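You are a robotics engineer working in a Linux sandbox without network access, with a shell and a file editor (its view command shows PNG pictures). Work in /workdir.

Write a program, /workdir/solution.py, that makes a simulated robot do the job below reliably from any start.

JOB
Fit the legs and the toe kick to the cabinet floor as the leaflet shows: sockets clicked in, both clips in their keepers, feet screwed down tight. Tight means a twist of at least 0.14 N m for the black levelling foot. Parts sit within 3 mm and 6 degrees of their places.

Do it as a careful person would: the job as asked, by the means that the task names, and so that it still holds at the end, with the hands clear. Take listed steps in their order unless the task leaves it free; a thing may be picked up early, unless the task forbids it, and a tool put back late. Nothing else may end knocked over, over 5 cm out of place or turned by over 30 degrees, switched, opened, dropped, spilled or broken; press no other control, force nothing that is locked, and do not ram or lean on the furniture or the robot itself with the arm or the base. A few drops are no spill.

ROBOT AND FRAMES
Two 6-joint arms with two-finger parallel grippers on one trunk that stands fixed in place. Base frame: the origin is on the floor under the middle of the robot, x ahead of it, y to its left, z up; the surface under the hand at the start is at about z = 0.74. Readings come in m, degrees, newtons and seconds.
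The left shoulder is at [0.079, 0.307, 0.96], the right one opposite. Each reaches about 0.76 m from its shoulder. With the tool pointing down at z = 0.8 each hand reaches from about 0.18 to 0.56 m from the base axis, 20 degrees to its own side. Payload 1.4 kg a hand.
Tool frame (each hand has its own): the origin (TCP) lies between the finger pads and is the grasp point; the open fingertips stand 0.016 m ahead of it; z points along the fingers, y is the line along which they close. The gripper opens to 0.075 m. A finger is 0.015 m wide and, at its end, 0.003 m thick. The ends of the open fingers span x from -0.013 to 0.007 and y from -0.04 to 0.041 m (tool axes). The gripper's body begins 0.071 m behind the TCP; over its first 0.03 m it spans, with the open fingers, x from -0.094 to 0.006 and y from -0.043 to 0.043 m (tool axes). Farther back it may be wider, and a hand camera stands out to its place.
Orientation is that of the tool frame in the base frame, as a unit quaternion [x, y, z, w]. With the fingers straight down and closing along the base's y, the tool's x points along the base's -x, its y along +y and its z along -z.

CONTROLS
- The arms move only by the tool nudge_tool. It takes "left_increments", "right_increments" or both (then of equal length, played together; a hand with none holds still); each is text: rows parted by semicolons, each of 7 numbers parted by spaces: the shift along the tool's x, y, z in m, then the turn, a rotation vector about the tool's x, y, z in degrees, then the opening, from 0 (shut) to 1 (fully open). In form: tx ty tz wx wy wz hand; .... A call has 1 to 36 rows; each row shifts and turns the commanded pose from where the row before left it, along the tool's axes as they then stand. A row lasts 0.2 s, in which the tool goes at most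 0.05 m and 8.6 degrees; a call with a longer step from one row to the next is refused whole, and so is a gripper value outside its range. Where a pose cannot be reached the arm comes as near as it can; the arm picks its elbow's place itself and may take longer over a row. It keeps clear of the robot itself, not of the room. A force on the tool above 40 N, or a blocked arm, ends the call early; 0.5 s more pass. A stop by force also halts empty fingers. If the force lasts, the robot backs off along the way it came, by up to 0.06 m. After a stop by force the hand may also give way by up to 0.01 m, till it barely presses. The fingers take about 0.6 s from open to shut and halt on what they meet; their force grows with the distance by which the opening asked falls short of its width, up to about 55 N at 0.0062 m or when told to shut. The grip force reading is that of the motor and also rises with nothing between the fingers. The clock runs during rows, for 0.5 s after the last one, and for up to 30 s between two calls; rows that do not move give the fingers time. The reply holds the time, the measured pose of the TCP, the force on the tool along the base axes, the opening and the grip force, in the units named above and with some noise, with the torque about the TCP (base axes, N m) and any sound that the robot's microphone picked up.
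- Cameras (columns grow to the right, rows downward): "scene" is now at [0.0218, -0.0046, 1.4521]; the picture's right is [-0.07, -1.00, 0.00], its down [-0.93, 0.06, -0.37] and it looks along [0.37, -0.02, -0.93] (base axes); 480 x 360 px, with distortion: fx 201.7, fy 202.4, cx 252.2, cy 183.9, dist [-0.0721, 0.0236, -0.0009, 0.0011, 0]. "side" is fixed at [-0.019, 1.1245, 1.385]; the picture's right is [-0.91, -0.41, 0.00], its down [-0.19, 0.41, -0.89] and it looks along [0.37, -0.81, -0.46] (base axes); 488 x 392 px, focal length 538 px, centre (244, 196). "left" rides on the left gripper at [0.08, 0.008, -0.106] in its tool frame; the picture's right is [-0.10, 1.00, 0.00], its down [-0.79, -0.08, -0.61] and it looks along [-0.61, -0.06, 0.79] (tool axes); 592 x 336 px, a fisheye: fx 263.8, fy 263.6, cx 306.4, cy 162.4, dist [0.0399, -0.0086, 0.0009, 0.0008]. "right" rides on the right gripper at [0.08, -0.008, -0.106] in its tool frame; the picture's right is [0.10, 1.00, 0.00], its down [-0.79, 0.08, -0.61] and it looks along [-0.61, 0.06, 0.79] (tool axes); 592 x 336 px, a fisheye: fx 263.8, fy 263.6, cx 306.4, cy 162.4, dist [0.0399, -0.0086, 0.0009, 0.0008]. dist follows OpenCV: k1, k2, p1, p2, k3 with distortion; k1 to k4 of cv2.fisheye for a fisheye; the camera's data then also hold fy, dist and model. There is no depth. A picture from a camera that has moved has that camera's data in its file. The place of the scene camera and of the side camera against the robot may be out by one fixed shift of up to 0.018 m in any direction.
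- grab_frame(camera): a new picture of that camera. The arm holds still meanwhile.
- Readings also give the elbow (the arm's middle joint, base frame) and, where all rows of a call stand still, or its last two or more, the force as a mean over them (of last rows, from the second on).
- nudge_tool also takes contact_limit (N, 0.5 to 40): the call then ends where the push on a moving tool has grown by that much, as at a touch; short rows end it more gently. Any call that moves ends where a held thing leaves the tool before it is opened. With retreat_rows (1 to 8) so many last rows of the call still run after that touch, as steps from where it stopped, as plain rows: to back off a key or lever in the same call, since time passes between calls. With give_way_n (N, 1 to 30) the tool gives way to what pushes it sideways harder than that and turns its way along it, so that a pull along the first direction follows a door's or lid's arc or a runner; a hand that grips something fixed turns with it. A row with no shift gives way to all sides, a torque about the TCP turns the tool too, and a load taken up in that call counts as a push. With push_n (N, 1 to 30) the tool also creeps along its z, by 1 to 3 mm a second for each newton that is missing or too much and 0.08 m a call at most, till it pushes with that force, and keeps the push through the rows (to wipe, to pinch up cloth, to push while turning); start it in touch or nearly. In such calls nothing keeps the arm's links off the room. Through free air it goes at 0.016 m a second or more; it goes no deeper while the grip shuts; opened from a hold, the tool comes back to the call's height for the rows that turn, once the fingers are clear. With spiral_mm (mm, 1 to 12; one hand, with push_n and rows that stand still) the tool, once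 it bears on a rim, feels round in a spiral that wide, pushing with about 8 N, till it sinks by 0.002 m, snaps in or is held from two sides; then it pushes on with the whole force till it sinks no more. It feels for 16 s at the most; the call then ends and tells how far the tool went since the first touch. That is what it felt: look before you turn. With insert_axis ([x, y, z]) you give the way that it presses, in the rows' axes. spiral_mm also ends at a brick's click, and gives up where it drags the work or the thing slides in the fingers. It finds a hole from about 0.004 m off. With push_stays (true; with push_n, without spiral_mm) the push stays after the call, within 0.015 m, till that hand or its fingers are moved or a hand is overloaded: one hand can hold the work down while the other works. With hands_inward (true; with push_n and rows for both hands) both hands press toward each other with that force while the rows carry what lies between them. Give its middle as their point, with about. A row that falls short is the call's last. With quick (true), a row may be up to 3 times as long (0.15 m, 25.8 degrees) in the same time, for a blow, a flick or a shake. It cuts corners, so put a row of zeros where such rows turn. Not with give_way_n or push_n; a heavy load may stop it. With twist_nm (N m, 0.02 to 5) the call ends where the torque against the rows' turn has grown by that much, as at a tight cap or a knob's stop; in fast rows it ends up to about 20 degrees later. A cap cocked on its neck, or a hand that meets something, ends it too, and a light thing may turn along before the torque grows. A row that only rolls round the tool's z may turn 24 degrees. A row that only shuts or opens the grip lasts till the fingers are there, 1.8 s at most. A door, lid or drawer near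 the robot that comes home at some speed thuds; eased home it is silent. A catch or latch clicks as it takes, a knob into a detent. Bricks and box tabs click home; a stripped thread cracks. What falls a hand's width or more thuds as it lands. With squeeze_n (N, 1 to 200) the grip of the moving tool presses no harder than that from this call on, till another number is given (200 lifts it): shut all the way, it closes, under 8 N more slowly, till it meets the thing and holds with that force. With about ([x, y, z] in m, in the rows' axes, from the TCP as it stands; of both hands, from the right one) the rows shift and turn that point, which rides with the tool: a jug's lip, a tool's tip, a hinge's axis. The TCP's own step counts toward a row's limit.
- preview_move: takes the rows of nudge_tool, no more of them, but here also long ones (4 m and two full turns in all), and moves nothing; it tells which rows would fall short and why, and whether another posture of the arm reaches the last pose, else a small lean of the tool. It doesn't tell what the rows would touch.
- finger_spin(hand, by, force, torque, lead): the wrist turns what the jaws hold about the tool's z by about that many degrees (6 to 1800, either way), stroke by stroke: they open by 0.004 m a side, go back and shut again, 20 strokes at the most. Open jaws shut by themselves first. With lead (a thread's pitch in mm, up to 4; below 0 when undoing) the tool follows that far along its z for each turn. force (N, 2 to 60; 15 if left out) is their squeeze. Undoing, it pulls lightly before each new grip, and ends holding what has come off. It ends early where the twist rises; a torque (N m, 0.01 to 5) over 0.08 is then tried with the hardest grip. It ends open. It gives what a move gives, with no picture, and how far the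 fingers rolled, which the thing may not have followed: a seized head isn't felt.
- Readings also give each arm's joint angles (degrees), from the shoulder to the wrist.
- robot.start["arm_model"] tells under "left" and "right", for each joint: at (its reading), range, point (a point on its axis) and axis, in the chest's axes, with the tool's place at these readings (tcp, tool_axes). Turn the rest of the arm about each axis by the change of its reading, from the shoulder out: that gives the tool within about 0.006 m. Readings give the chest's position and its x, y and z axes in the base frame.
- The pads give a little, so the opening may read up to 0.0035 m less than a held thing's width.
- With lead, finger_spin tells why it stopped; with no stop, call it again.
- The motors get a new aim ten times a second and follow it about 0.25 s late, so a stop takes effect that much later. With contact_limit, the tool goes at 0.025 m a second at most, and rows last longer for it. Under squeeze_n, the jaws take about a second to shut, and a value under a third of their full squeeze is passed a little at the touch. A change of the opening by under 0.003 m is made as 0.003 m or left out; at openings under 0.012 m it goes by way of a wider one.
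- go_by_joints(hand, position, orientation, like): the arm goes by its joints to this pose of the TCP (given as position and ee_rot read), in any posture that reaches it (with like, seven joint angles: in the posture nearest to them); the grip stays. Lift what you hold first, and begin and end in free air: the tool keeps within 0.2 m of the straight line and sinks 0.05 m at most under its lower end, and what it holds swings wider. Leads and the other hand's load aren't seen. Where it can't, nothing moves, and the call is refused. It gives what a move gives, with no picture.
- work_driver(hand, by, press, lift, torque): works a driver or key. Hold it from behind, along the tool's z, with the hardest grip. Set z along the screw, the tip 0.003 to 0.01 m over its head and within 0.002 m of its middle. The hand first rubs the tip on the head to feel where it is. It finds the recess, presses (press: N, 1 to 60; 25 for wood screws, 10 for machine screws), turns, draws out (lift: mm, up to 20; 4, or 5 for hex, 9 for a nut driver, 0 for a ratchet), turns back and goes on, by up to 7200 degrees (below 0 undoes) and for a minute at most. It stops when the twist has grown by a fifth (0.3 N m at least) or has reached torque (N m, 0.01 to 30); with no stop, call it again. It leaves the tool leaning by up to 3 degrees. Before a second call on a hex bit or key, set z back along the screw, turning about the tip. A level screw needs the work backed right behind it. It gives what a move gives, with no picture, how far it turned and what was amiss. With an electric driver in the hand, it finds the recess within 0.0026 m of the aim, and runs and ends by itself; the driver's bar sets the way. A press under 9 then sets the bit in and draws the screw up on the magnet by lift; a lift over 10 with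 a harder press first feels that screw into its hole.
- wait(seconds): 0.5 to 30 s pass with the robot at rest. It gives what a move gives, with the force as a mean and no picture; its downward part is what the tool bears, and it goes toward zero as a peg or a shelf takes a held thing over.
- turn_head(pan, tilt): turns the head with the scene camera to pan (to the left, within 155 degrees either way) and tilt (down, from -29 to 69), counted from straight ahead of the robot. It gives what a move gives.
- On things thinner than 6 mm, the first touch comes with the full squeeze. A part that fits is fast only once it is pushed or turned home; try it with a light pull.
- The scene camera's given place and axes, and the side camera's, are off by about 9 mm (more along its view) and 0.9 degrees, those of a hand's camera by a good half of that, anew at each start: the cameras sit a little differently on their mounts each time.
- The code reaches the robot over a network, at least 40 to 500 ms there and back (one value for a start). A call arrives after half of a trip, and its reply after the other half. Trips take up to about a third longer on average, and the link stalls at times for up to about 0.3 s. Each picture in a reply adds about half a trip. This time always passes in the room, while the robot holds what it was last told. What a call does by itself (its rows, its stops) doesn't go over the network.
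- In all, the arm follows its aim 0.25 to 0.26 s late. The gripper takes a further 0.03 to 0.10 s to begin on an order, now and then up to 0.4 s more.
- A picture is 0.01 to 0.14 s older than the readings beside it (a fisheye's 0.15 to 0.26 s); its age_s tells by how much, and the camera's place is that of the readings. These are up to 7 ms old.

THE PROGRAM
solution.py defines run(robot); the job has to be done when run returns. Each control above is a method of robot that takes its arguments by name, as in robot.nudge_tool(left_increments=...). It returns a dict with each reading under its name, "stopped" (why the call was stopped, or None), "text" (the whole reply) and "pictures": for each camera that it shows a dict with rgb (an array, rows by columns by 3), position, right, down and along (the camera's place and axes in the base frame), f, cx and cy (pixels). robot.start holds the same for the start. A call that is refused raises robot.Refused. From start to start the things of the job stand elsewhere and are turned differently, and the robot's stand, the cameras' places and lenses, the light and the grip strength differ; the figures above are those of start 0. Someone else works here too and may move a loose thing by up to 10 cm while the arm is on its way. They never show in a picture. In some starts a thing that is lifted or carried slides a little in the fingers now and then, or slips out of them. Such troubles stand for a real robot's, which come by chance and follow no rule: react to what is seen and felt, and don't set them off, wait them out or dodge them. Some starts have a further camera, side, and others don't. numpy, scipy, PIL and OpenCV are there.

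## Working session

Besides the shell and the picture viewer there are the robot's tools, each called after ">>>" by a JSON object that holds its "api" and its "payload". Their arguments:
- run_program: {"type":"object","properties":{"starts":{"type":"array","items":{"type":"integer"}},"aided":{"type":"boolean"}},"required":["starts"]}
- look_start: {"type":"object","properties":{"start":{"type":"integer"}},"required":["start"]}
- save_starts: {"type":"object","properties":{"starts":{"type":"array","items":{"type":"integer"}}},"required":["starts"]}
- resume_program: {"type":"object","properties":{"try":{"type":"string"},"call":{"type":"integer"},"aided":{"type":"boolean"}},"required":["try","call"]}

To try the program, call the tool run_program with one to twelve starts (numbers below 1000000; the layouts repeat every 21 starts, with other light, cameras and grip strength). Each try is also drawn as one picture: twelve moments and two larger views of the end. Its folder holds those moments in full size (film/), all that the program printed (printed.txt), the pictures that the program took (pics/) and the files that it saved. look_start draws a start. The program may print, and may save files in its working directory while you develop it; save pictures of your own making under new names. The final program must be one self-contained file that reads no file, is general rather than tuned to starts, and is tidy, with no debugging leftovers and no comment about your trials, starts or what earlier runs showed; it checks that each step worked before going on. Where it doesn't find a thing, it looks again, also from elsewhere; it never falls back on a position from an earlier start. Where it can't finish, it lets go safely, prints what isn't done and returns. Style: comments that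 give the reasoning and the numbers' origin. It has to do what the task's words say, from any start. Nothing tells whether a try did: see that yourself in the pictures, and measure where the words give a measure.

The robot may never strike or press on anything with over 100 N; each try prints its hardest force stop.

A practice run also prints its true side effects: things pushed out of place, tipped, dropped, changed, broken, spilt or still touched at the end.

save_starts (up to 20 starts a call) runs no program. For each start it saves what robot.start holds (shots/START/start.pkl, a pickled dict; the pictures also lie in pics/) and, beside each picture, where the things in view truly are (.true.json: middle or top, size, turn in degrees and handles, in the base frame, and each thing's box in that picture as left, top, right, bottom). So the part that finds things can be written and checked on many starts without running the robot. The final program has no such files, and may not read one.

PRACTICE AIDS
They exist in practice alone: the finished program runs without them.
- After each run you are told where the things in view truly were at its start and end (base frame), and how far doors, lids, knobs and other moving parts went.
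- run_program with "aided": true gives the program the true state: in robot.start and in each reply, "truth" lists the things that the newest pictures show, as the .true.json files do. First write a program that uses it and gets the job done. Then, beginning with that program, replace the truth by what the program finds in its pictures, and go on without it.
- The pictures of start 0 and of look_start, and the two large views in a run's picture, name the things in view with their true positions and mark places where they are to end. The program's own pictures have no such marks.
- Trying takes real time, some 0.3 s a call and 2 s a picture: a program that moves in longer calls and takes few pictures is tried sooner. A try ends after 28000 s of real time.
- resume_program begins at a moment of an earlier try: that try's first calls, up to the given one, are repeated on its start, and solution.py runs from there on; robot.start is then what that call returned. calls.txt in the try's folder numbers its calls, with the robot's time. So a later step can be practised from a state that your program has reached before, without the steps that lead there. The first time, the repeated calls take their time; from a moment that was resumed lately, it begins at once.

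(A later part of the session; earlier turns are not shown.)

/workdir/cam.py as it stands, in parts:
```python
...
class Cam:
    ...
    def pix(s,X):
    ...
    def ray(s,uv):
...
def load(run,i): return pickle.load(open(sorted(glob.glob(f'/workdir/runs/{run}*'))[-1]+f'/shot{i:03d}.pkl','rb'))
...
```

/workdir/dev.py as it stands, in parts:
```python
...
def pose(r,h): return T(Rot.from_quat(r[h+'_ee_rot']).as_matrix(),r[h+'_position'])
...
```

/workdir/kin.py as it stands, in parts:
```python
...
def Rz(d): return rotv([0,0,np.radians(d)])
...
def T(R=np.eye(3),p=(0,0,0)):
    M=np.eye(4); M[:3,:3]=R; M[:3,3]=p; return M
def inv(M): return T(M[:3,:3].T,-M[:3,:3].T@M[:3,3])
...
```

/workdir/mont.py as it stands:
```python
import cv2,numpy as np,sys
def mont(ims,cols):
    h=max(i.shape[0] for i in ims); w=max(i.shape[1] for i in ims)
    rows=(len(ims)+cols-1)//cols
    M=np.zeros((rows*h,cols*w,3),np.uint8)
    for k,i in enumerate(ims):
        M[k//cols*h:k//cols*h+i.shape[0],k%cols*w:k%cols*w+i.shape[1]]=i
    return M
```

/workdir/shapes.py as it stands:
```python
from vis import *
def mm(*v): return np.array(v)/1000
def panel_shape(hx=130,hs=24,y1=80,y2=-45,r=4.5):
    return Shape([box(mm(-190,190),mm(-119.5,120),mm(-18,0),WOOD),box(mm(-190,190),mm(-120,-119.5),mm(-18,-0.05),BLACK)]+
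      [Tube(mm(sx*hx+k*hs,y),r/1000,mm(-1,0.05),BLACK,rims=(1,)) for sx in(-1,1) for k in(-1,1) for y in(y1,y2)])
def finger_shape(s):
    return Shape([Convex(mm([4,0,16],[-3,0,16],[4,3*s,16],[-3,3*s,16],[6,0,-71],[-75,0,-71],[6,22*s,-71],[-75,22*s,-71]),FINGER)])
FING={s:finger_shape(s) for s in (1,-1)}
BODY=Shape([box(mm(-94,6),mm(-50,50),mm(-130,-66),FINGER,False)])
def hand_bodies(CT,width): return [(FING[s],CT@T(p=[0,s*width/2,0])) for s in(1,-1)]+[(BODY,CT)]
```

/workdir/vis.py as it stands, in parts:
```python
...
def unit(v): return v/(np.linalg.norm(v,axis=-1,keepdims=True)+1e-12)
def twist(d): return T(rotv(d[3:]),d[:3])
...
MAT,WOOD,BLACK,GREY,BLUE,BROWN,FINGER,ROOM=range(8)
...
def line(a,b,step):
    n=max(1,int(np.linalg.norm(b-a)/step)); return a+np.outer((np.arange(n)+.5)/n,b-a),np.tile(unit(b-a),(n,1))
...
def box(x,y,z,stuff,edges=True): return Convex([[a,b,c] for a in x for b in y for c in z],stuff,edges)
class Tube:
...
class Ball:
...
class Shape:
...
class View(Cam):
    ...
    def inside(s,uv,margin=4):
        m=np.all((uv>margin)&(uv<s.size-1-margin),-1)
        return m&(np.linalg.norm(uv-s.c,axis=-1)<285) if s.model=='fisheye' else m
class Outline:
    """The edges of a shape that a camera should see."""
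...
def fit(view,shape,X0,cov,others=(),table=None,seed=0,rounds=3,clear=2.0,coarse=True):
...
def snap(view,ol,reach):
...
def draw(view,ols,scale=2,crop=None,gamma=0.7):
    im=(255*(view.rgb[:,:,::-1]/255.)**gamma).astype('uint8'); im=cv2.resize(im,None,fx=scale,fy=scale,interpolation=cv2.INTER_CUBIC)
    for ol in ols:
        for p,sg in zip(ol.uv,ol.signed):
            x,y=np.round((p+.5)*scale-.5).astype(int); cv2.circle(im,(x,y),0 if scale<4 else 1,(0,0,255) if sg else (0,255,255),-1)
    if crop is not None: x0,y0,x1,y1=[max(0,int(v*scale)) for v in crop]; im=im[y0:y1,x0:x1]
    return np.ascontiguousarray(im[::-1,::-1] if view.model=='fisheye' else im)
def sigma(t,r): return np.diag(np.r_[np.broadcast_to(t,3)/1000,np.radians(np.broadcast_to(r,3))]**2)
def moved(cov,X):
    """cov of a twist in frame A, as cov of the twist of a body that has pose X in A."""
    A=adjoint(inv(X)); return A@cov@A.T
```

View /workdir/tmp/a.png

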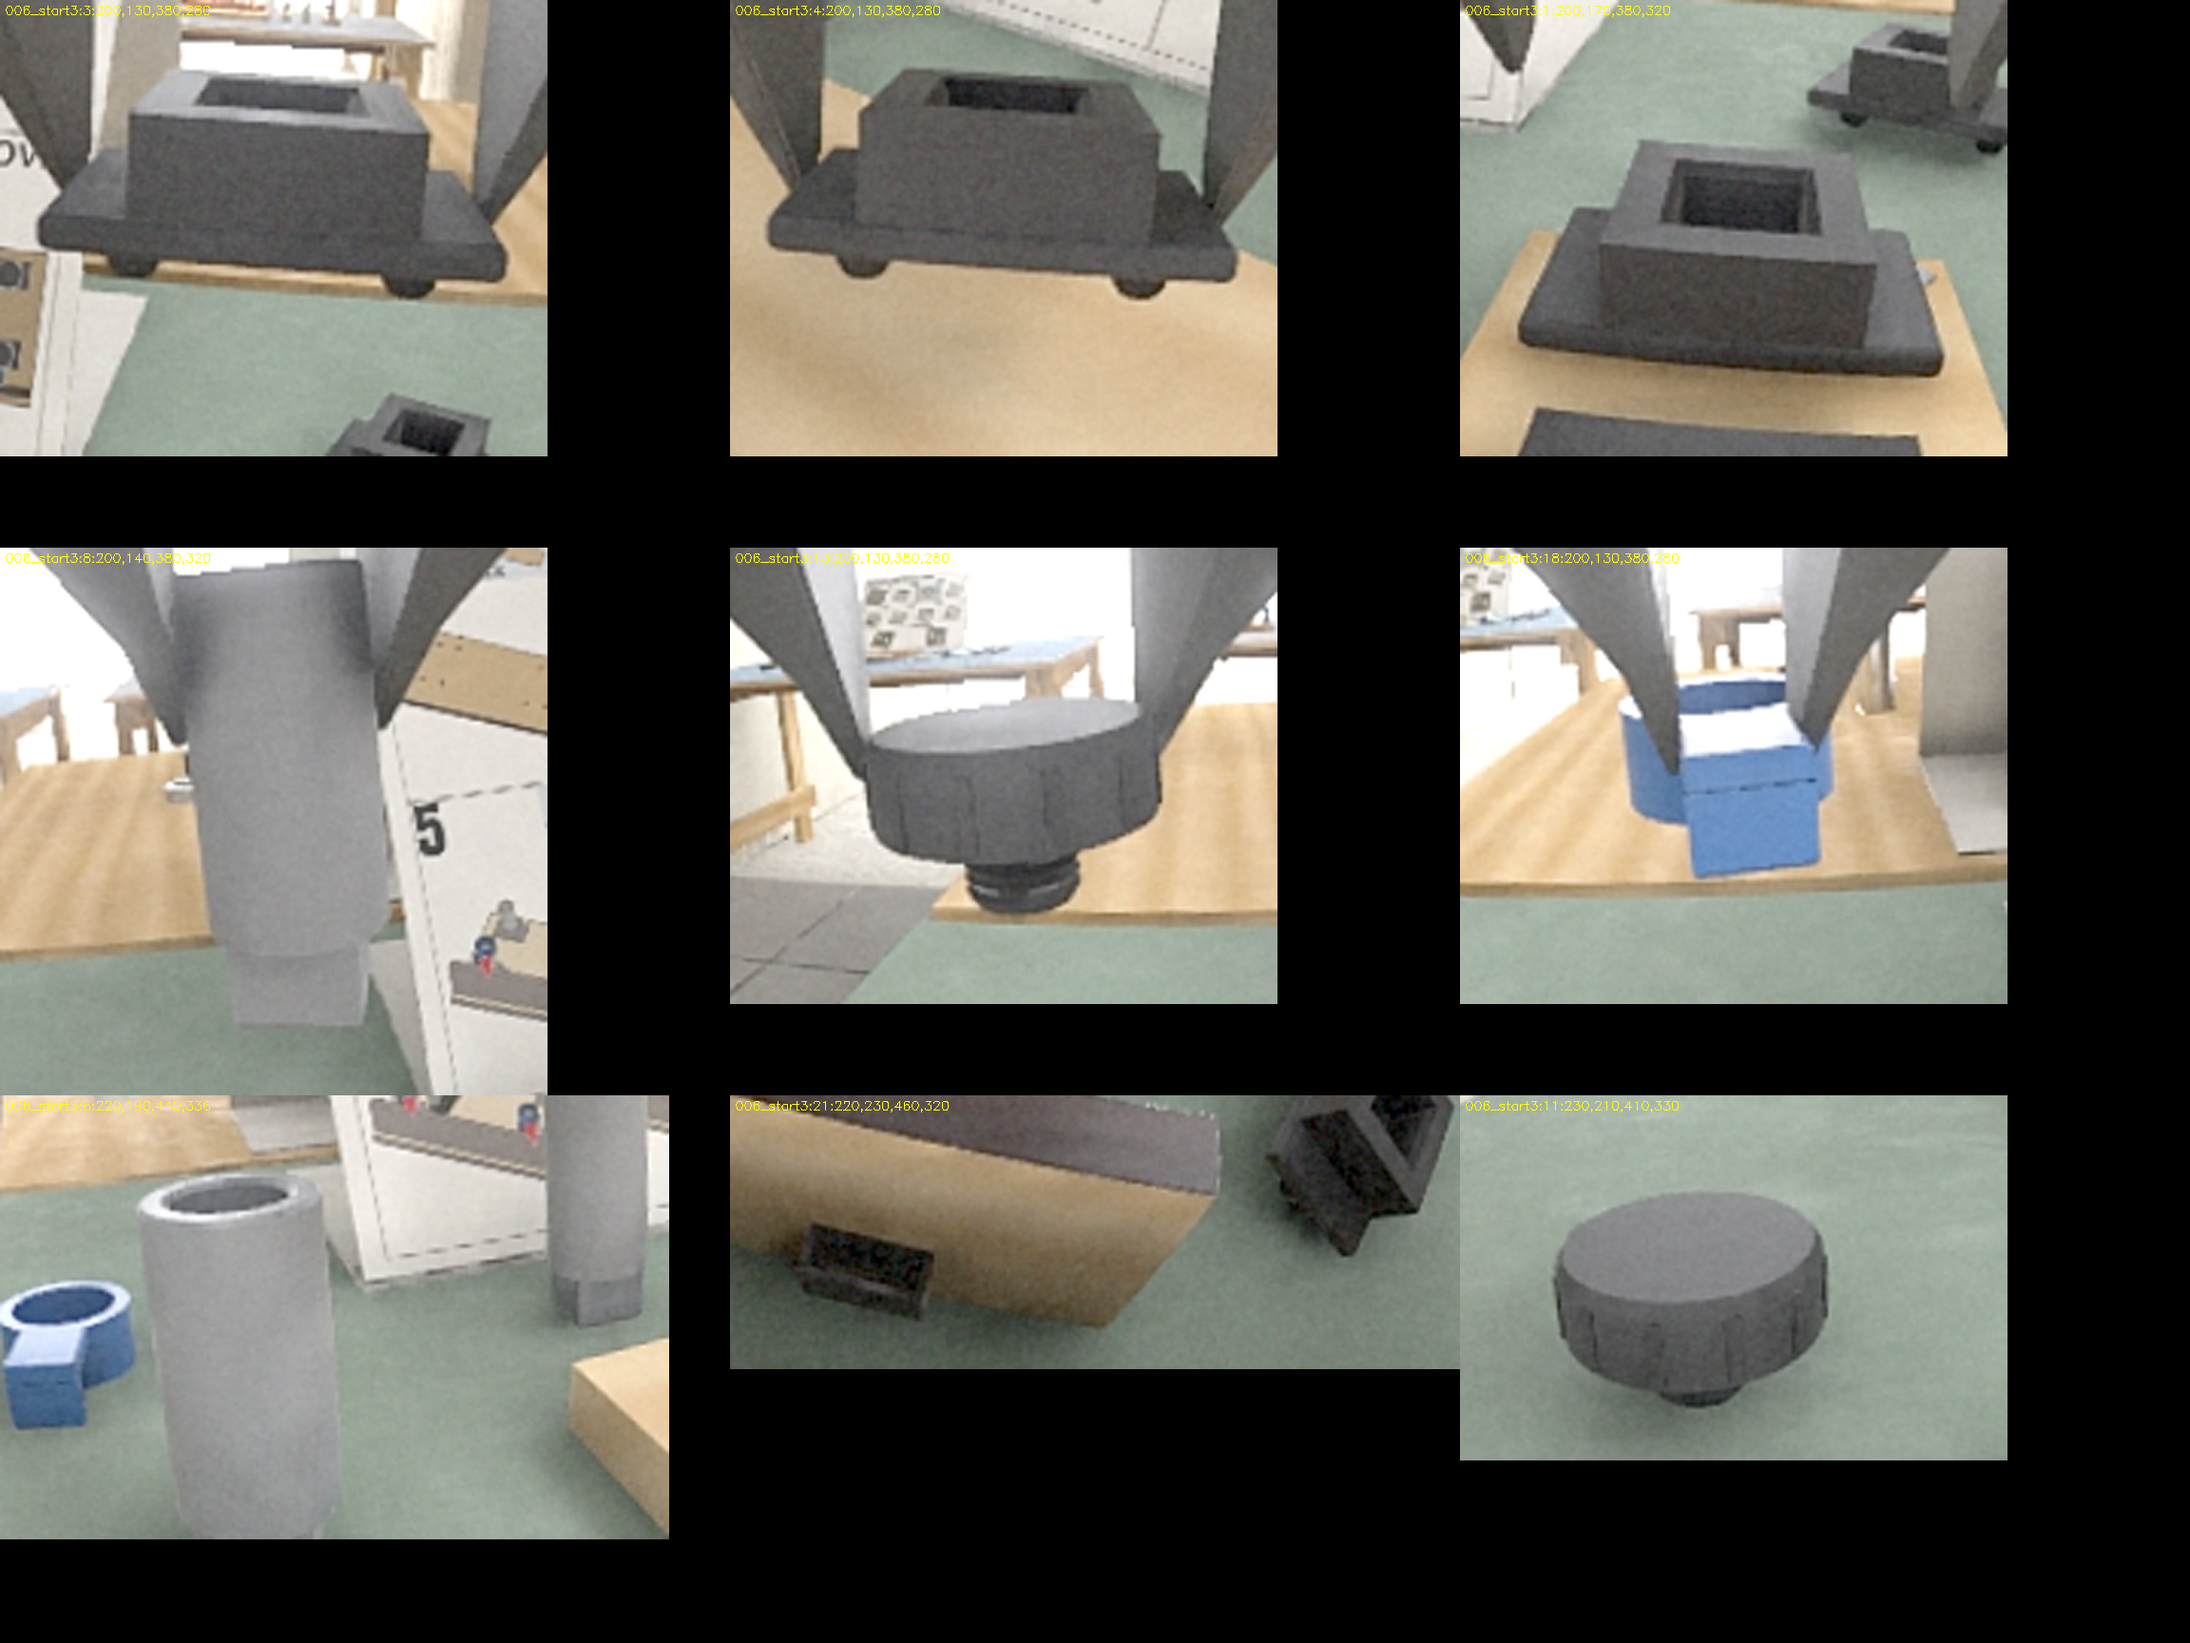

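```bash
cd /workdir && cat >> shapes.py <<'E'
def frame4(a,b,z,stuff):
    """square wall from half width a to b"""
    return [box(mm(-b,b),mm(a,b),z,stuff),box(mm(-b,b),mm(-b,-a),z,stuff),box(mm(a,b),mm(-b,b),z,stuff),box(mm(-b,-a),mm(-b,b),z,stuff)]
def socket_shape(tp=5,H=24,a=13,b=22,pr=4,L=35,W=22,pl=9):
    return Shape([box(mm(-L,L),mm(-W,W),mm(0,tp),BLACK)]+frame4(a,b,mm(tp,H),BLACK)+[Ball(mm(s*24,0,pr-pl),pr/1000,BLACK) for s in(1,-1)]+[Tube(mm(s*24,0),pr/1000,mm(pr-pl,0),BLACK,rims=()) for s in(1,-1)])
def leg_shape(a=11,sl=17,r=16,bore=11,H=78):
    return Shape([box(mm(-a,a),mm(-a,a),mm(0,sl),GREY),Tube(mm(0,0),r/1000,mm(sl,H),GREY,bore/1000)])
def foot_shape(r=23.5,sl=15,sr=9,H=31):
    return Shape([Tube(mm(0,0),sr/1000,mm(0,sl),BLACK,rims=(0,)),Tube(mm(0,0),r/1000,mm(sl,H),BLACK)])
def clip_shape(r=21,bore=17,H=20,w=10,L=43,t=4,at=5,z0=0,Ha=20):
    return Shape([Tube(mm(0,0),r/1000,mm(0,H),BLUE,bore/1000),box(mm(-w,w),mm(-L,-18),mm(Ha-at,Ha),BLUE),box(mm(-w,w),mm(-L,t-L),mm(z0,Ha-at),BLUE)])
def board_shape(kx=130,kw=15,z0=18,z1=32,kd=12,t=3):
    S=[box(mm(-190,190),mm(-7.5,8),mm(0,84.5),WOOD),box(mm(-190,190),mm(-8,-7.5),mm(0,85),BROWN),box(mm(-190,190),mm(-8,8),mm(84.5,85),BROWN)]
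    for s in(1,-1):
        S+=[box(mm(s*kx-kw,s*kx+kw),mm(8+kd-t,8+kd),mm(z0,z1),BLACK)]+[box(mm(s*kx+k*kw,s*kx+k*(kw-t)),mm(8,8+kd),mm(z0,z1),BLACK) for k in(1,-1)]
    return Shape(S)
E
cat > t6.py <<'E'
from shapes import *
from cam import load
from dev import pose
from mont import mont
import sys,pickle,inspect
np.set_printoptions(precision=2,suppress=True,linewidth=200)
K={'socket':(socket_shape,[0,0,7.5]),'leg':(leg_shape,[0,0,39]),'foot':(foot_shape,[0,0,15.5]),'clip':(clip_shape,[0,-11,10])}
def kind(n): return [k for k in('socket','foot','clip','board','panel','leg') if k in n][0]
D={k:[] for k in K}
for run,n in(('006_start3',24),('005_start0',30),('004_start0',30)):
  for i in range(n):
    try: d=load(run,i)
    except: break
    if d['cam'] not in('left','right'): continue
    v=View(d['pic']); P=pose(d['read'],d['cam']); B=hand_bodies(inv(v.M)@P,d['read'][d['cam']+'_gripper_width'])
    for t in d['truth']:
        k=kind(t['name'])
        if k not in K or t['tilt']>3: continue
        X0=inv(v.M)@T(Rz(t['yaw']),t['centre'])@T(p=-mm(*K[k][1])); dist=np.linalg.norm(X0[:3,3])
        if dist>0.23 or not v.inside(v.pix(X0[:3,3]),25): continue
        cov=moved(sigma(5,2.5),X0)
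        rs=[fit(v,K[k][0](),X0,cov,B,None,seed=s,rounds=4,clear=3) for s in range(3)]; rs=[r for r in rs if r]
        if rs:
            r=max(rs,key=lambda r:r['support']); D[k].append((run,i,v,B,r['X'],r['quality'],r['support']))
for k in D: print(k,[(a[0][:3],a[1],round(a[5],2),int(a[6])) for a in D[k]])
pickle.dump(D,open('tmp/parts.pkl','wb'))
E
OMP_NUM_THREADS=1 python3 t6.py
```

```text
socket [('006', 1, np.float64(0.57), 168), ('006', 2, np.float64(0.49), 161), ('006', 3, np.float64(0.54), 156), ('005', 0, np.float64(0.65), 250), ('004', 1, np.float64(0.56), 171), ('004', 2, np.float64(0.66), 254), ('004', 3, np.float64(0.57), 198), ('004', 4, np.float64(0.58), 200), ('004', 5, np.float64(0.59), 199)]
leg [('006', 7, np.float64(0.66), 118), ('006', 8, np.float64(0.6), 86), ('006', 16, np.float64(0.31), 34), ('005', 6, np.float64(0.58), 69), ('004', 12, np.float64(0.56), 73), ('004', 13, np.float64(0.64), 70), ('004', 14, np.float64(0.57), 62), ('004', 15, np.float64(0.59), 63)]
foot [('006', 11, np.float64(0.63), 83), ('006', 12, np.float64(0.63), 93), ('006', 13, np.float64(0.66), 88), ('006', 16, np.float64(0.71), 82), ('006', 17, np.float64(0.73), 94), ('005', 18, np.float64(0.52), 73), ('004', 21, np.float64(0.74), 86), ('004', 22, np.float64(0.73), 103), ('004', 23, np.float64(0.75), 93), ('004', 24, np.float64(0.76), 93), ('004', 25, np.float64(0.75), 92)]
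clip [('006', 11, np.float64(0.78), 114), ('006', 12, np.float64(0.62), 90), ('006', 16, np.float64(0.61), 98), ('006', 17, np.float64(0.73), 116), ('006', 18, np.float64(0.85), 86), ('005', 18, np.float64(0.82), 102)]
```

```bash
cd /workdir && cat > shapefit.py <<'E'
from shapes import *
from mont import mont
import inspect,pickle
np.set_printoptions(precision=2,suppress=True,linewidth=200)
def shapefit(fn,items,free,par=None,it=5,cov=sigma(2,1.5),reach=2.0):
    """items: list of [view, others, X]"""
    par={k:v.default for k,v in inspect.signature(fn).parameters.items()}|(par or {})
    for _ in range(it):
        sh=fn(**par); alt=[fn(**(par|{k:par[k]+0.1})) for k in free]; H=np.eye(len(free))*1.0; g=np.zeros(len(free)); Q=[]; ols=[]
        for itm in items:
            v,B,X=itm
            r=fit(v,sh,X,cov,B,None,rounds=2,clear=3,coarse=False)
            if r is None: continue
            X=itm[2]=r['X']; ol=Outline(v,sh,X,B,None,clear=3); off,st=snap(v,ol,reach); Q.append(r['quality']); ols.append((v,ol))
            Jp=np.einsum('ni,nik->nk',ol.n,ol.J); Js=np.zeros((len(off),len(free)))
            for j,a in enumerate(alt):
                o2=Outline(v,a,X,B,None,clear=3); dd=np.linalg.norm(ol.uv[:,None]-o2.uv,axis=-1)+1e3*(np.abs(ol.n@o2.n.T)<0.98)+1e3*(np.linalg.norm(ol.P[:,None]-o2.P,axis=-1)>0.0015)
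                k=dd.argmin(1); Js[:,j]=np.where(dd.min(1)<3,((o2.uv[k]-ol.uv)*unit(ol.n+o2.n[k]*np.sign((ol.n*o2.n[k]).sum(1))[:,None])).sum(1)/0.1,0)
            w=ol.w*st/(1+(off/1.2)**2); A=Jp.T@(Jp*w[:,None])+np.linalg.inv(cov); Bm=Jp.T@(Js*w[:,None])
            H+=Js.T@(Js*w[:,None])-Bm.T@np.linalg.solve(A,Bm); g+=Js.T@(w*off)-Bm.T@np.linalg.solve(A,Jp.T@(w*off))
        d=np.linalg.solve(H,g)
        for k,x in zip(free,d): par[k]=round(float(par[k]+np.clip(1.3*x,-1.5,1.5)),2)
    print(fn.__name__,'q %.3f'%np.mean(Q),par,'sd',np.sqrt(np.diag(np.linalg.inv(H))))
    return par,ols
def tile(v,ol,n=150,s=3):
    c=ol.uv.mean(0); return draw(v,[ol],s,[c[0]-n/2,c[1]-n/2,c[0]+n/2,c[1]+n/2],0.5)
if __name__=='__main__':
    D=pickle.load(open('tmp/parts.pkl','rb')); ims=[]
    for k,fn,free in(('socket',socket_shape,['tp','H','a','b','pr','pl']),('leg',leg_shape,['a','sl','bore','H']),('foot',foot_shape,['sl','sr','r']),('clip',clip_shape,['bore','H','w','L','t','z0','Ha'])):
        par,ols=shapefit(fn,[[a[2],a[3],a[4]] for a in D[k] if a[5]>0.45],free,it=8)
        ims+=[tile(*o) for o in ols[:2]+ols[-2:]]
    cv2.imwrite('tmp/a.png',mont(ims,4))
E
OMP_NUM_THREADS=1 python3 shapefit.py
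```

```text
socket_shape q 0.684 {'tp': 4.54, 'H': 21.83, 'a': 13.19, 'b': 21.3, 'pr': 4.0, 'L': 35, 'W': 22, 'pl': 9.0} sd [0.07 0.08 0.04 0.03 1.   1.  ]
leg_shape q 0.677 {'a': 10.98, 'sl': 15.85, 'r': 16, 'bore': 10.4, 'H': 76.87} sd [0.08 0.2  0.08 0.3 ]
foot_shape q 0.718 {'r': 24.34, 'sl': 14.57, 'sr': 9.4, 'H': 31} sd [0.09 0.11 0.09]
clip_shape q 0.749 {'r': 21, 'bore': 16.72, 'H': 20.4, 'w': 10.09, 'L': 43.68, 't': 4.36, 'at': 5, 'z0': -0.01, 'Ha': 19.66} sd [0.15 0.14 0.08 0.39 0.41 0.22 0.18]
```

View /workdir/tmp/a.png

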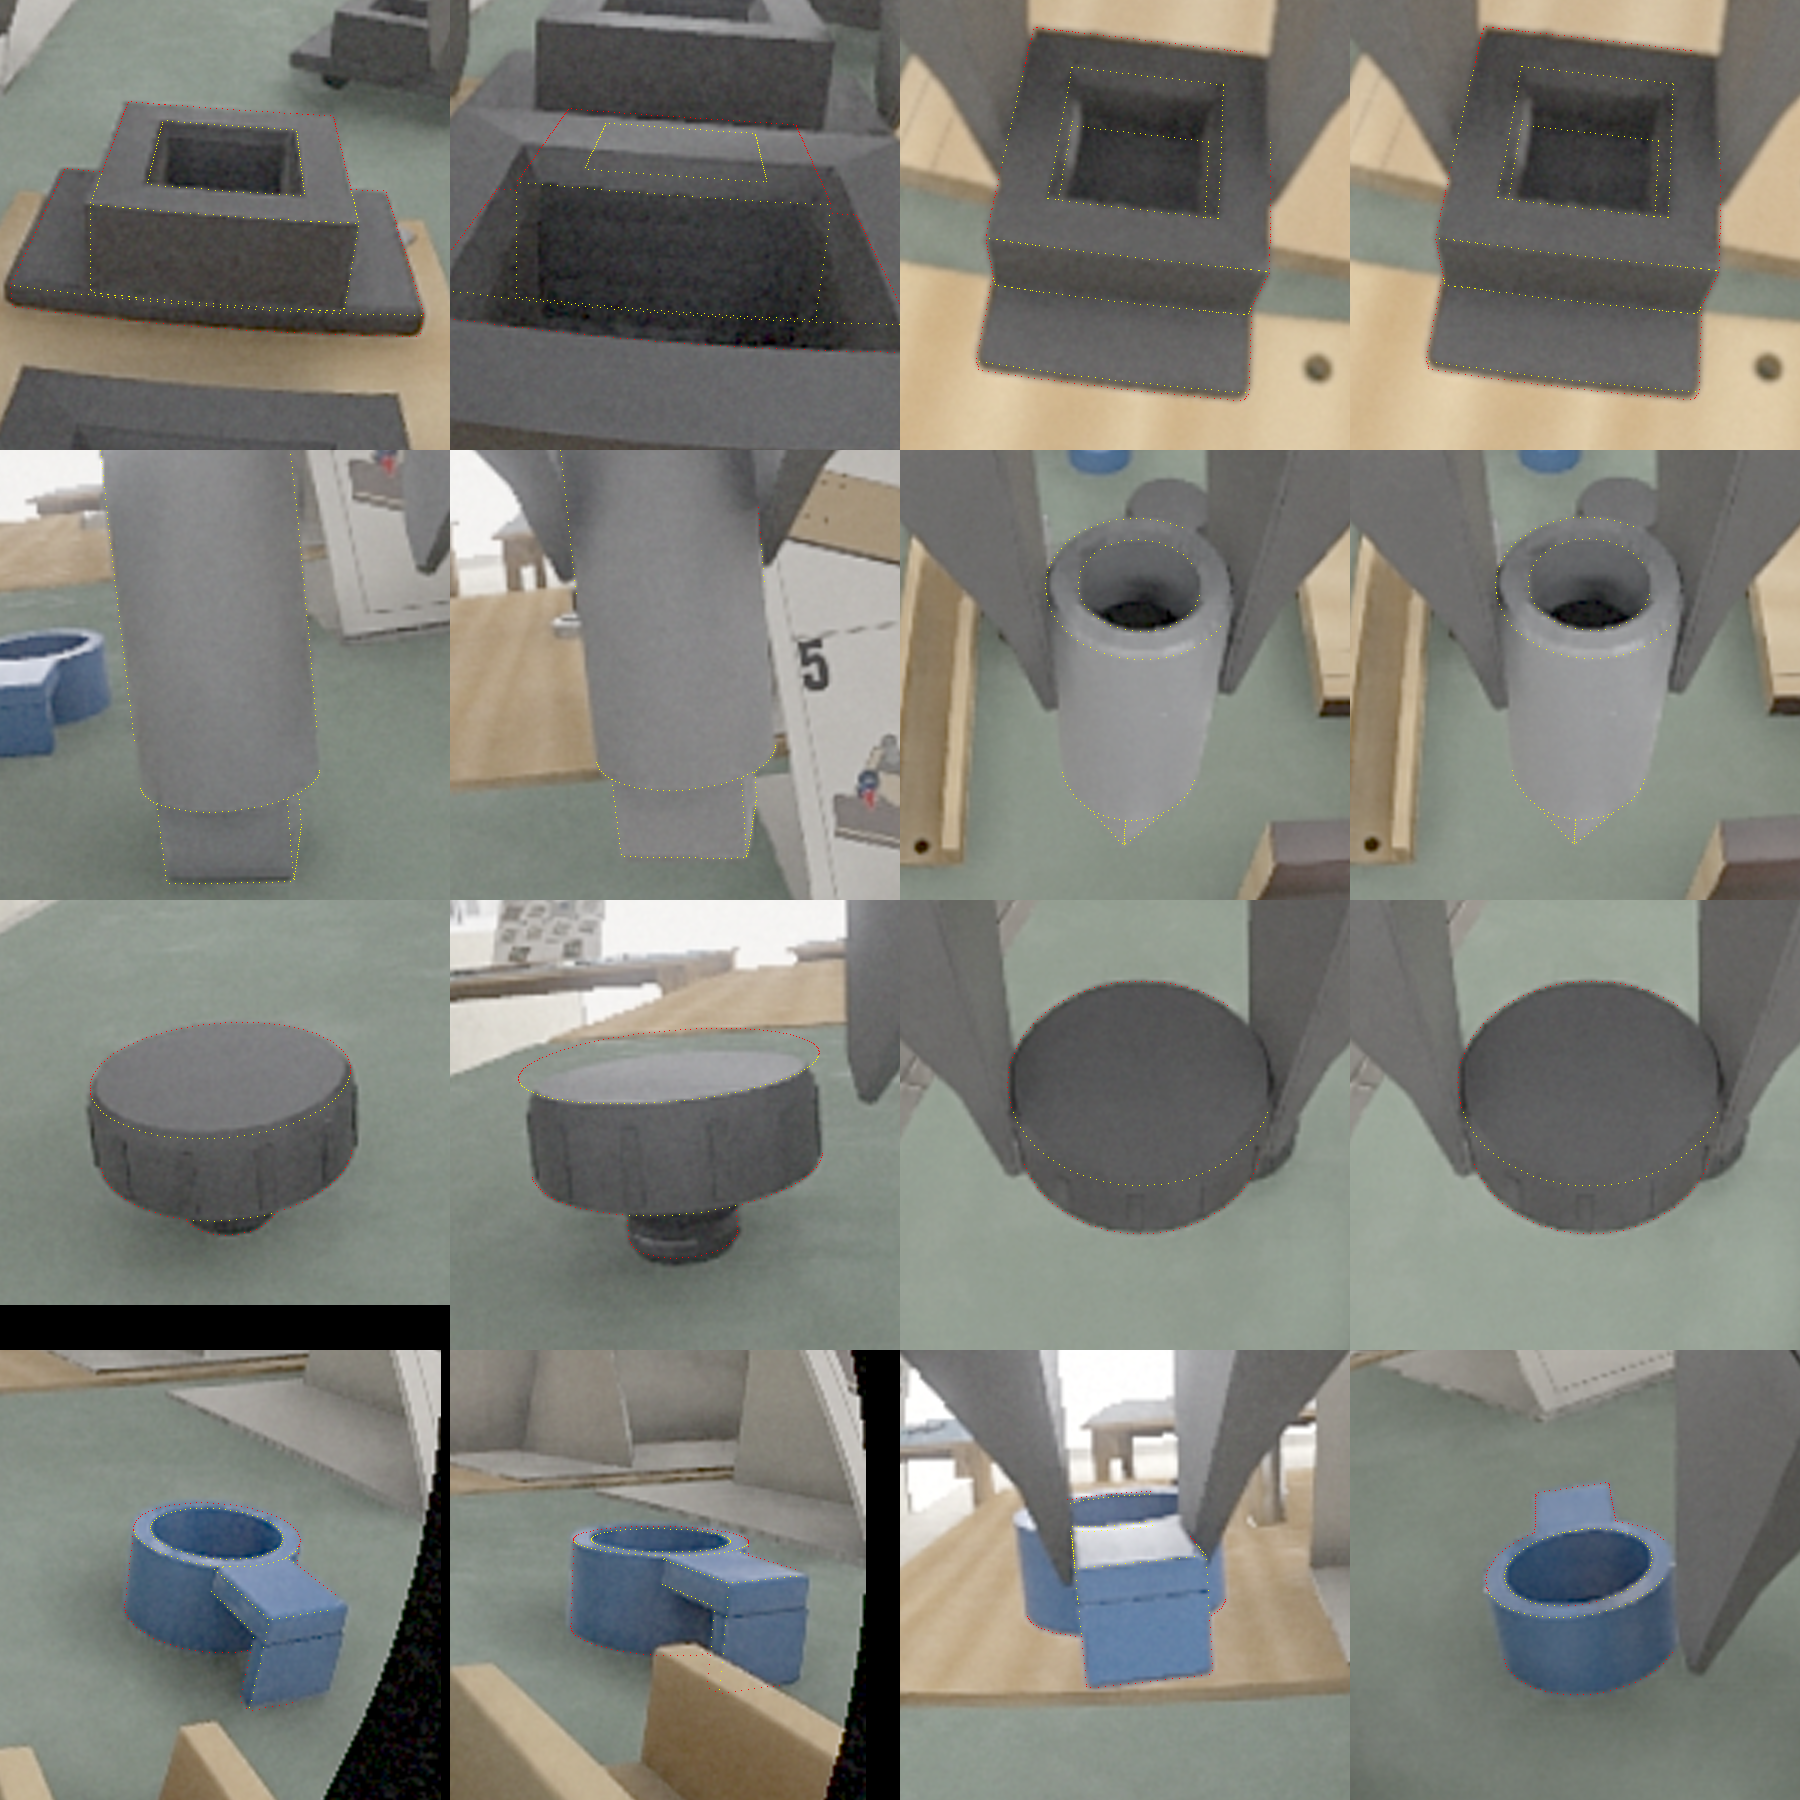

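```bash
cd /workdir && cat > t7.py <<'E'
from shapes import *
from cam import load
from mont import mont
ims=[]
for run,i in(('006_start3',10),('006_start3',22)):
    im=load(run,i)['pic']['rgb'][::-1,::-1,::-1][0:230,90:500]; im=np.clip(330*(im/255.)**0.7,0,255).astype('uint8'); im=cv2.resize(im,None,fx=4,fy=4,interpolation=cv2.INTER_CUBIC)
    for x in range(100,500,20): cv2.putText(im,str(x),((x-90)*4-10,915),0,0.4,(0,0,255),1); cv2.line(im,((x-90)*4+2,890),((x-90)*4+2,900),(0,0,255))
    for y in range(20,230,20): cv2.putText(im,str(y),(0,y*4+5),0,0.4,(0,0,255),1); cv2.line(im,(28,y*4+2),(38,y*4+2),(0,0,255))
    ims.append(im)
cv2.imwrite('tmp/a.png',mont(ims,1))
E
python3 t7.py; OMP_NUM_THREADS=1 python3 t3.py | tail -12
```

```text
3 left off [ 0.94 -0.19  0.35 -3.97  2.37  0.15] mount [2.46 0.57 5.6 ] [-0.09  0.52  0.21] sag [0. 0. 0.] resid [0.7  4.82 2.46 1.54 0.25 0.84]
3 left off [ 0.95 -0.34 -0.57 -3.99  2.37  0.13] mount [2.46 0.55 5.57] [-0.1   0.52  0.22] sag [ 0.14  0.97 -0.1 ] resid [0.71 4.8  2.46 1.54 0.26 0.84]
3 right off [0.35 0.41 0.13 0.23 1.91 0.95] mount [ 3.05 -0.07  4.21] [-0.22  0.02 -0.  ] sag [-0.  0.  0.] resid [0.42 0.69 0.62 0.12 0.15 0.11]
3 right off [ 0.35  0.5  -0.13  0.33  1.96  0.94] mount [ 2.99 -0.6   4.65] [-0.28  0.05  0.  ] sag [-0.06  0.06  0.37] resid [0.39 0.68 0.63 0.11 0.15 0.11]
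0 left off [-0.07 -0.07  0.26 -2.29  0.35  1.95] mount [ 2.74  3.83 -8.51] [-0.28  0.32  0.09] sag [0. 0. 0.] resid [0.95 1.3  1.64 0.26 0.27 0.19]
0 left off [-0.07 -0.29  0.75 -2.2   0.36  1.87] mount [ 2.95  2.77 -7.89] [-0.3   0.28  0.07] sag [ 0.17 -0.66  0.83] resid [0.85 1.38 1.72 0.27 0.26 0.19]
0 right off [ 0.23 -0.22  0.31 -4.97  0.39 -0.77] mount [0.12 2.82 8.38] [ 0.13 -0.02 -0.09] sag [ 0. -0.  0.] resid [1.14 1.53 1.76 0.13 0.29 0.2 ]
0 right off [ 0.37 -1.46  0.27 -4.72  0.45 -0.68] mount [0.15 0.97 9.08] [ 0.08  0.05 -0.03] sag [0.95 0.05 1.36] resid [1.13 1.59 1.55 0.18 0.29 0.19]
14 left off [ 0.35 -0.21  0.68 -0.85  0.58 -0.61] mount [0.58 2.08 1.37] [-0.17  0.33  0.29] sag [ 0. -0.  0.] resid [0.76 0.91 0.54 0.12 0.13 0.15]
14 left off [ 0.38 -0.69  1.6  -0.83  0.61 -0.5 ] mount [0.19 1.25 1.71] [-0.16  0.31  0.3 ] sag [ 0.3  -0.84  0.78] resid [0.75 0.77 0.53 0.13 0.12 0.14]
14 right off [-0.05  0.23  0.39 -1.66 -0.66 -4.76] mount [2.08 1.51 7.43] [-0.22 -0.16 -0.39] sag [0. 0. 0.] resid [0.73 1.1  1.29 0.18 0.14 0.18]
14 right off [ 0.07 -0.48  4.22 -1.95 -0.63 -4.85] mount [ 2.   -0.76  8.19] [-0.23 -0.1  -0.31] sag [ 0.48 -3.67  2.61] resid [0.7  1.17 1.09 0.19 0.13 0.18]
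```

View /workdir/tmp/a.png

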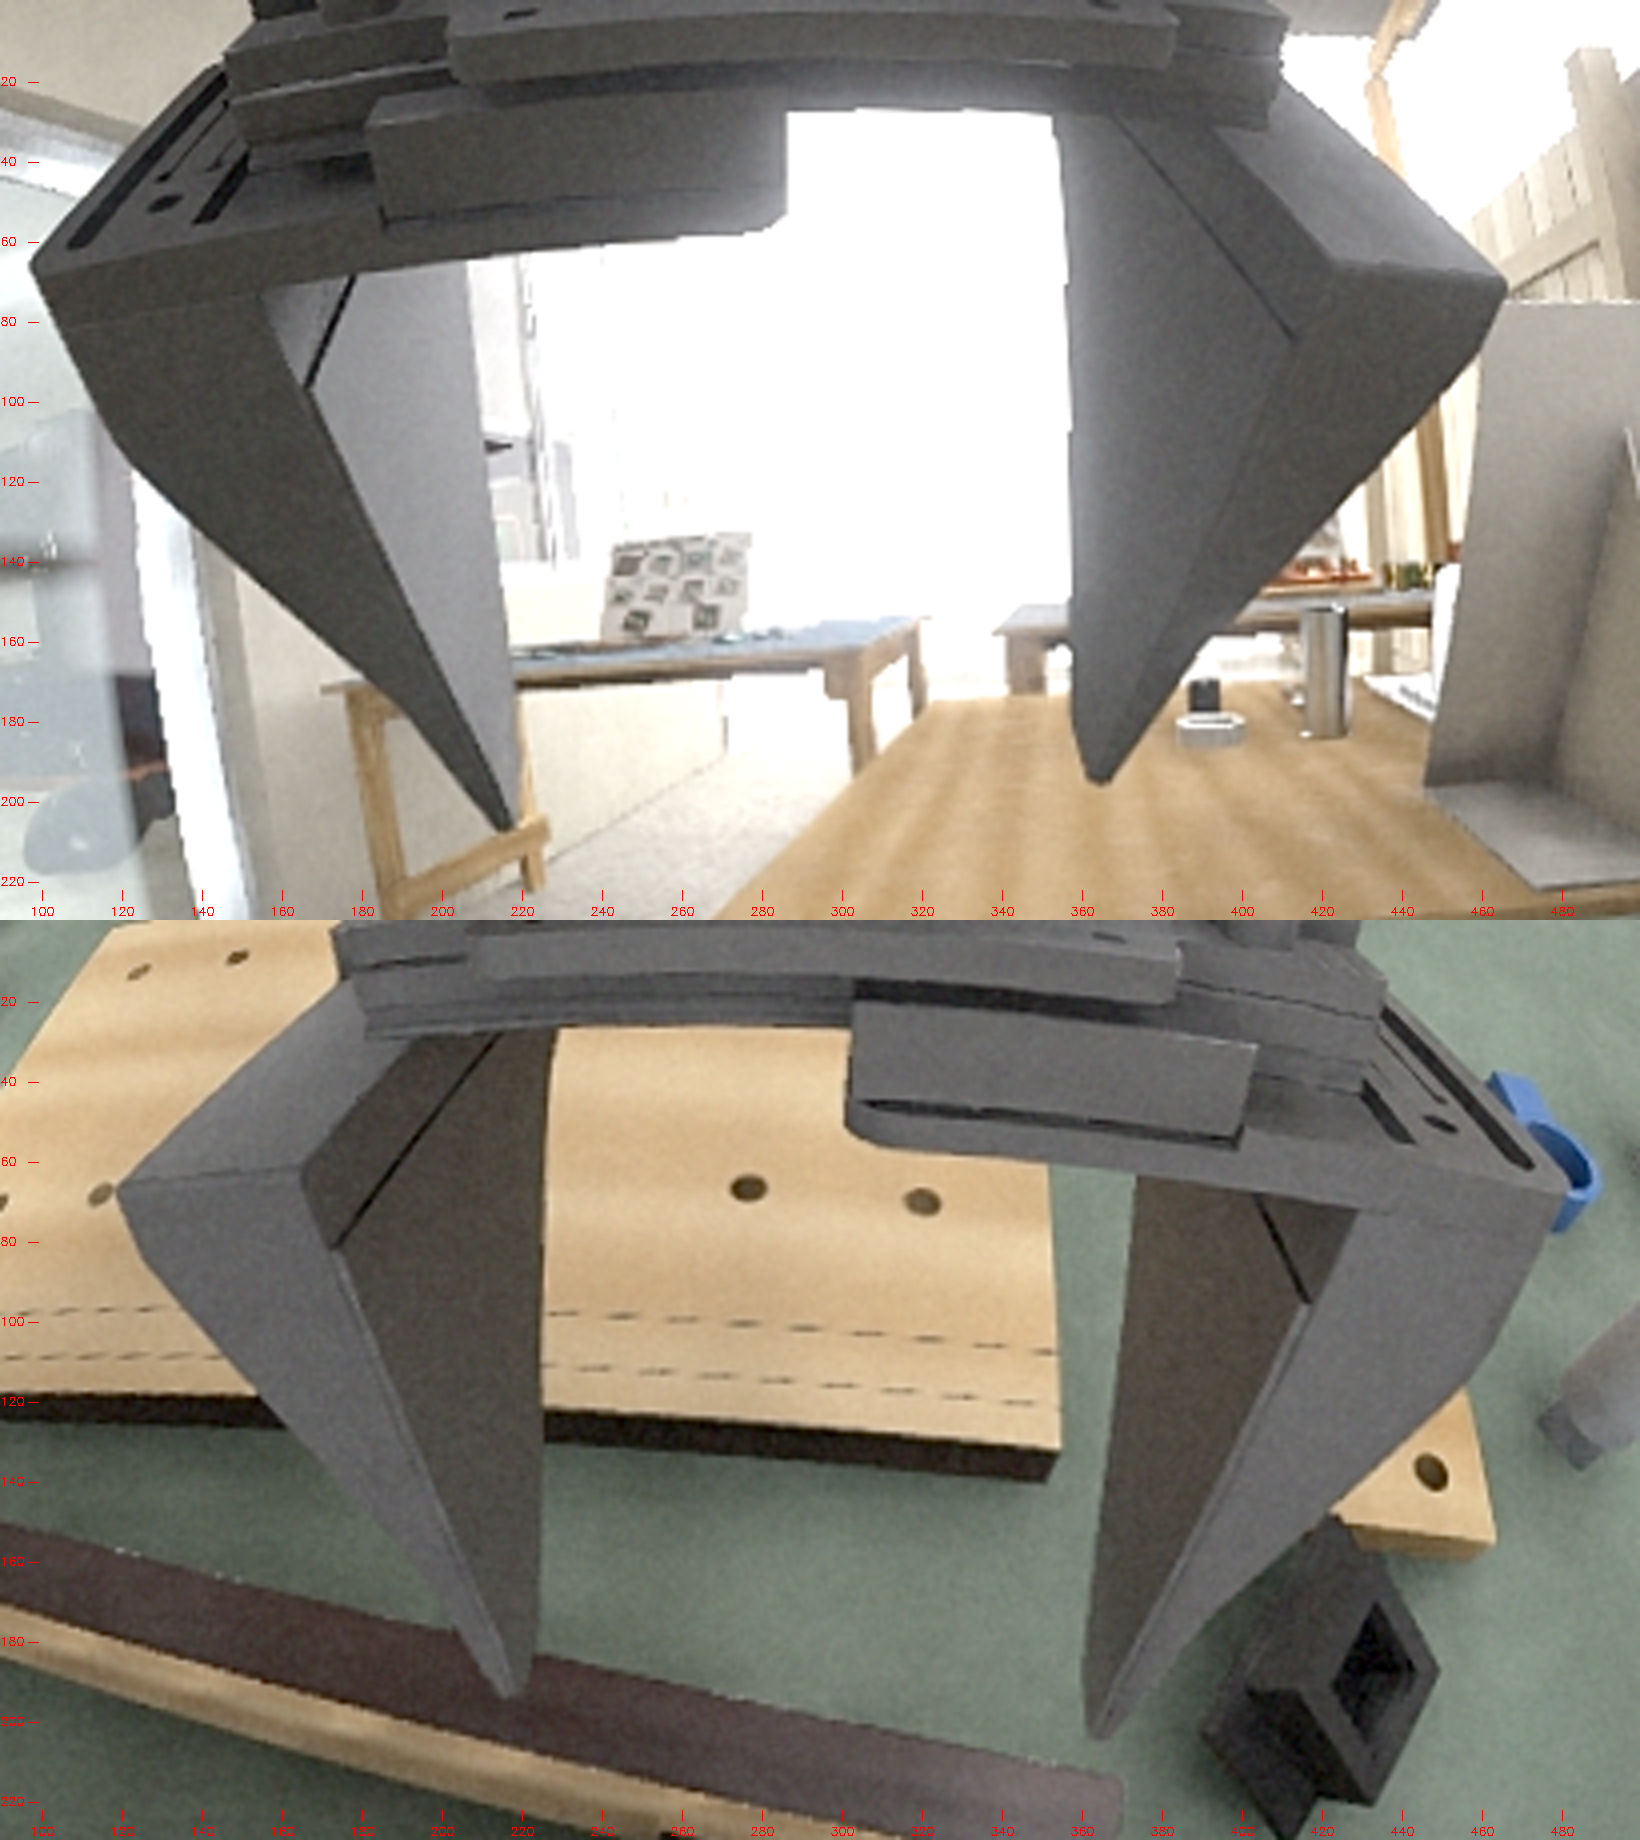

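```bash
cd /workdir && cat > t8.py <<'E'
from shapes import *
from cam import load
from dev import pose
np.set_printoptions(precision=1,suppress=True,linewidth=200)
def go(run,i,h,mount,y0,pts):
    d=load(run,i); c=Cam(d['pic']); TC=inv(pose(d['read'],h))@c.M@twist(np.r_[np.array(mount[:3])/1000,np.radians(mount[3:])]); print(d['read'][h+'_gripper_width'],TC[:3,3]*1000)
    for name,X,Y,mode in pts:
        uv=np.array([591-((X-2)/4+90),335-(Y-y0-2)/4]); r=TC[:3,:3]@c.ray(uv); o=TC[:3,3]
        if mode=='y': t=(np.sign(r[1])*0.0375-o[1])/r[1]
        else: t=(mode/1000-o[0])/r[0]
        print(' ',name,(o+t*r)*1000)
go('006_start3',22,'right',[3.05,-0.07,4.21,-.22,.02,0],920,[('C',340,1247,'y'),('C',1308,1303,'y'),('front',490,1640,'y'),('front',1135,1650,'y'),('tipin',520,1695,'y'),('tipin',1092,1738,'y'),('padback',538,1610,'y'),('padback',1082,1670,'y'),('back',545,1200,'y'),('back',556,1030,'y'),('back',1137,1178,'y'),('top',303,1175,'y'),('top',1355,1215,'y'),
 ('A',117,1190,7),('A',1567,1195,7),('B',140,1260,7),('knee',345,1497,7),('knee',1475,1370,7),('knee',1225,1590,7),('tipo',505,1697,4),('tipo',1108,1738,4),('rail',850,1130,7),('rail',1130,1175,7)])
go('006_start3',10,'left',[2.46,0.57,5.6,-.09,.52,.21],0,[('C',308,388,'y'),('C',1295,340,'y'),('tipin',515,828,'y'),('tipin',1088,783,'y'),('padback',518,760,'y'),('padback',1072,715,'y'),('back',467,260,'y'),('back',1052,115,'y'),('A',30,262,7),('A',1507,287,7),('knee',125,455,7),('knee',1480,352,7),('knee',385,690,7),('knee',1200,620,7),('tipo',498,828,4),('tipo',1112,783,4)])
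E
python3 t8.py
```

```text
0.0751 [  76.8   -3.9 -103.8]
  C [ 11.2  37.5 -61.9]
  C [ 10.4 -37.5 -61.5]
  front [ 8.1 37.5 -5.8]
  front [  4.7 -37.5  -9. ]
  tipin [ 5.8 37.5  9.5]
  tipin [  3.7 -37.5  11.9]
  padback [-6.5 37.5  7. ]
  padback [ -8.7 -37.5  14.1]
  back [-38.2  37.5 -37. ]
  back [-51.9  37.5 -54.9]
  back [-47.1 -37.5 -40.6]
  top [ 13.2  37.5 -69.7]
  top [ 12.5 -37.5 -70.8]
  A [  7.   61.  -66.5]
  A [  7.  -57.7 -73.6]
  B [  7.   61.7 -58.9]
  knee [  7.   49.4 -28.1]
  knee [  7.  -57.2 -55.5]
  knee [  7.  -43.2 -23.5]
  tipo [ 4.  40.9 13.2]
  tipo [  4.  -39.5  11.2]
  rail [  7.   -1.9 -69.9]
  rail [  7.  -22.3 -68.4]
0.0751 [  75.5   10.  -101. ]
  C [ 14.7  37.5 -61.5]
  C [ 10.5 -37.5 -57.9]
  tipin [ 7.8 37.5  8.8]
  tipin [  3.8 -37.5  16.9]
  padback [-2.1 37.5  8.4]
  padback [ -6.4 -37.5  15. ]
  back [-41.5  37.5 -40.6]
  back [-54.9 -37.5 -50.5]
  A [  7.   59.7 -72.3]
  A [  7.  -60.9 -62.6]
  knee [  7.   59.6 -52.9]
  knee [  7.  -61.2 -55.4]
  knee [  7.   45.6 -18.8]
  knee [  7.  -41.4 -19.5]
  tipo [ 4.  41.3 14.7]
  tipo [  4.  -41.1  17.2]
```

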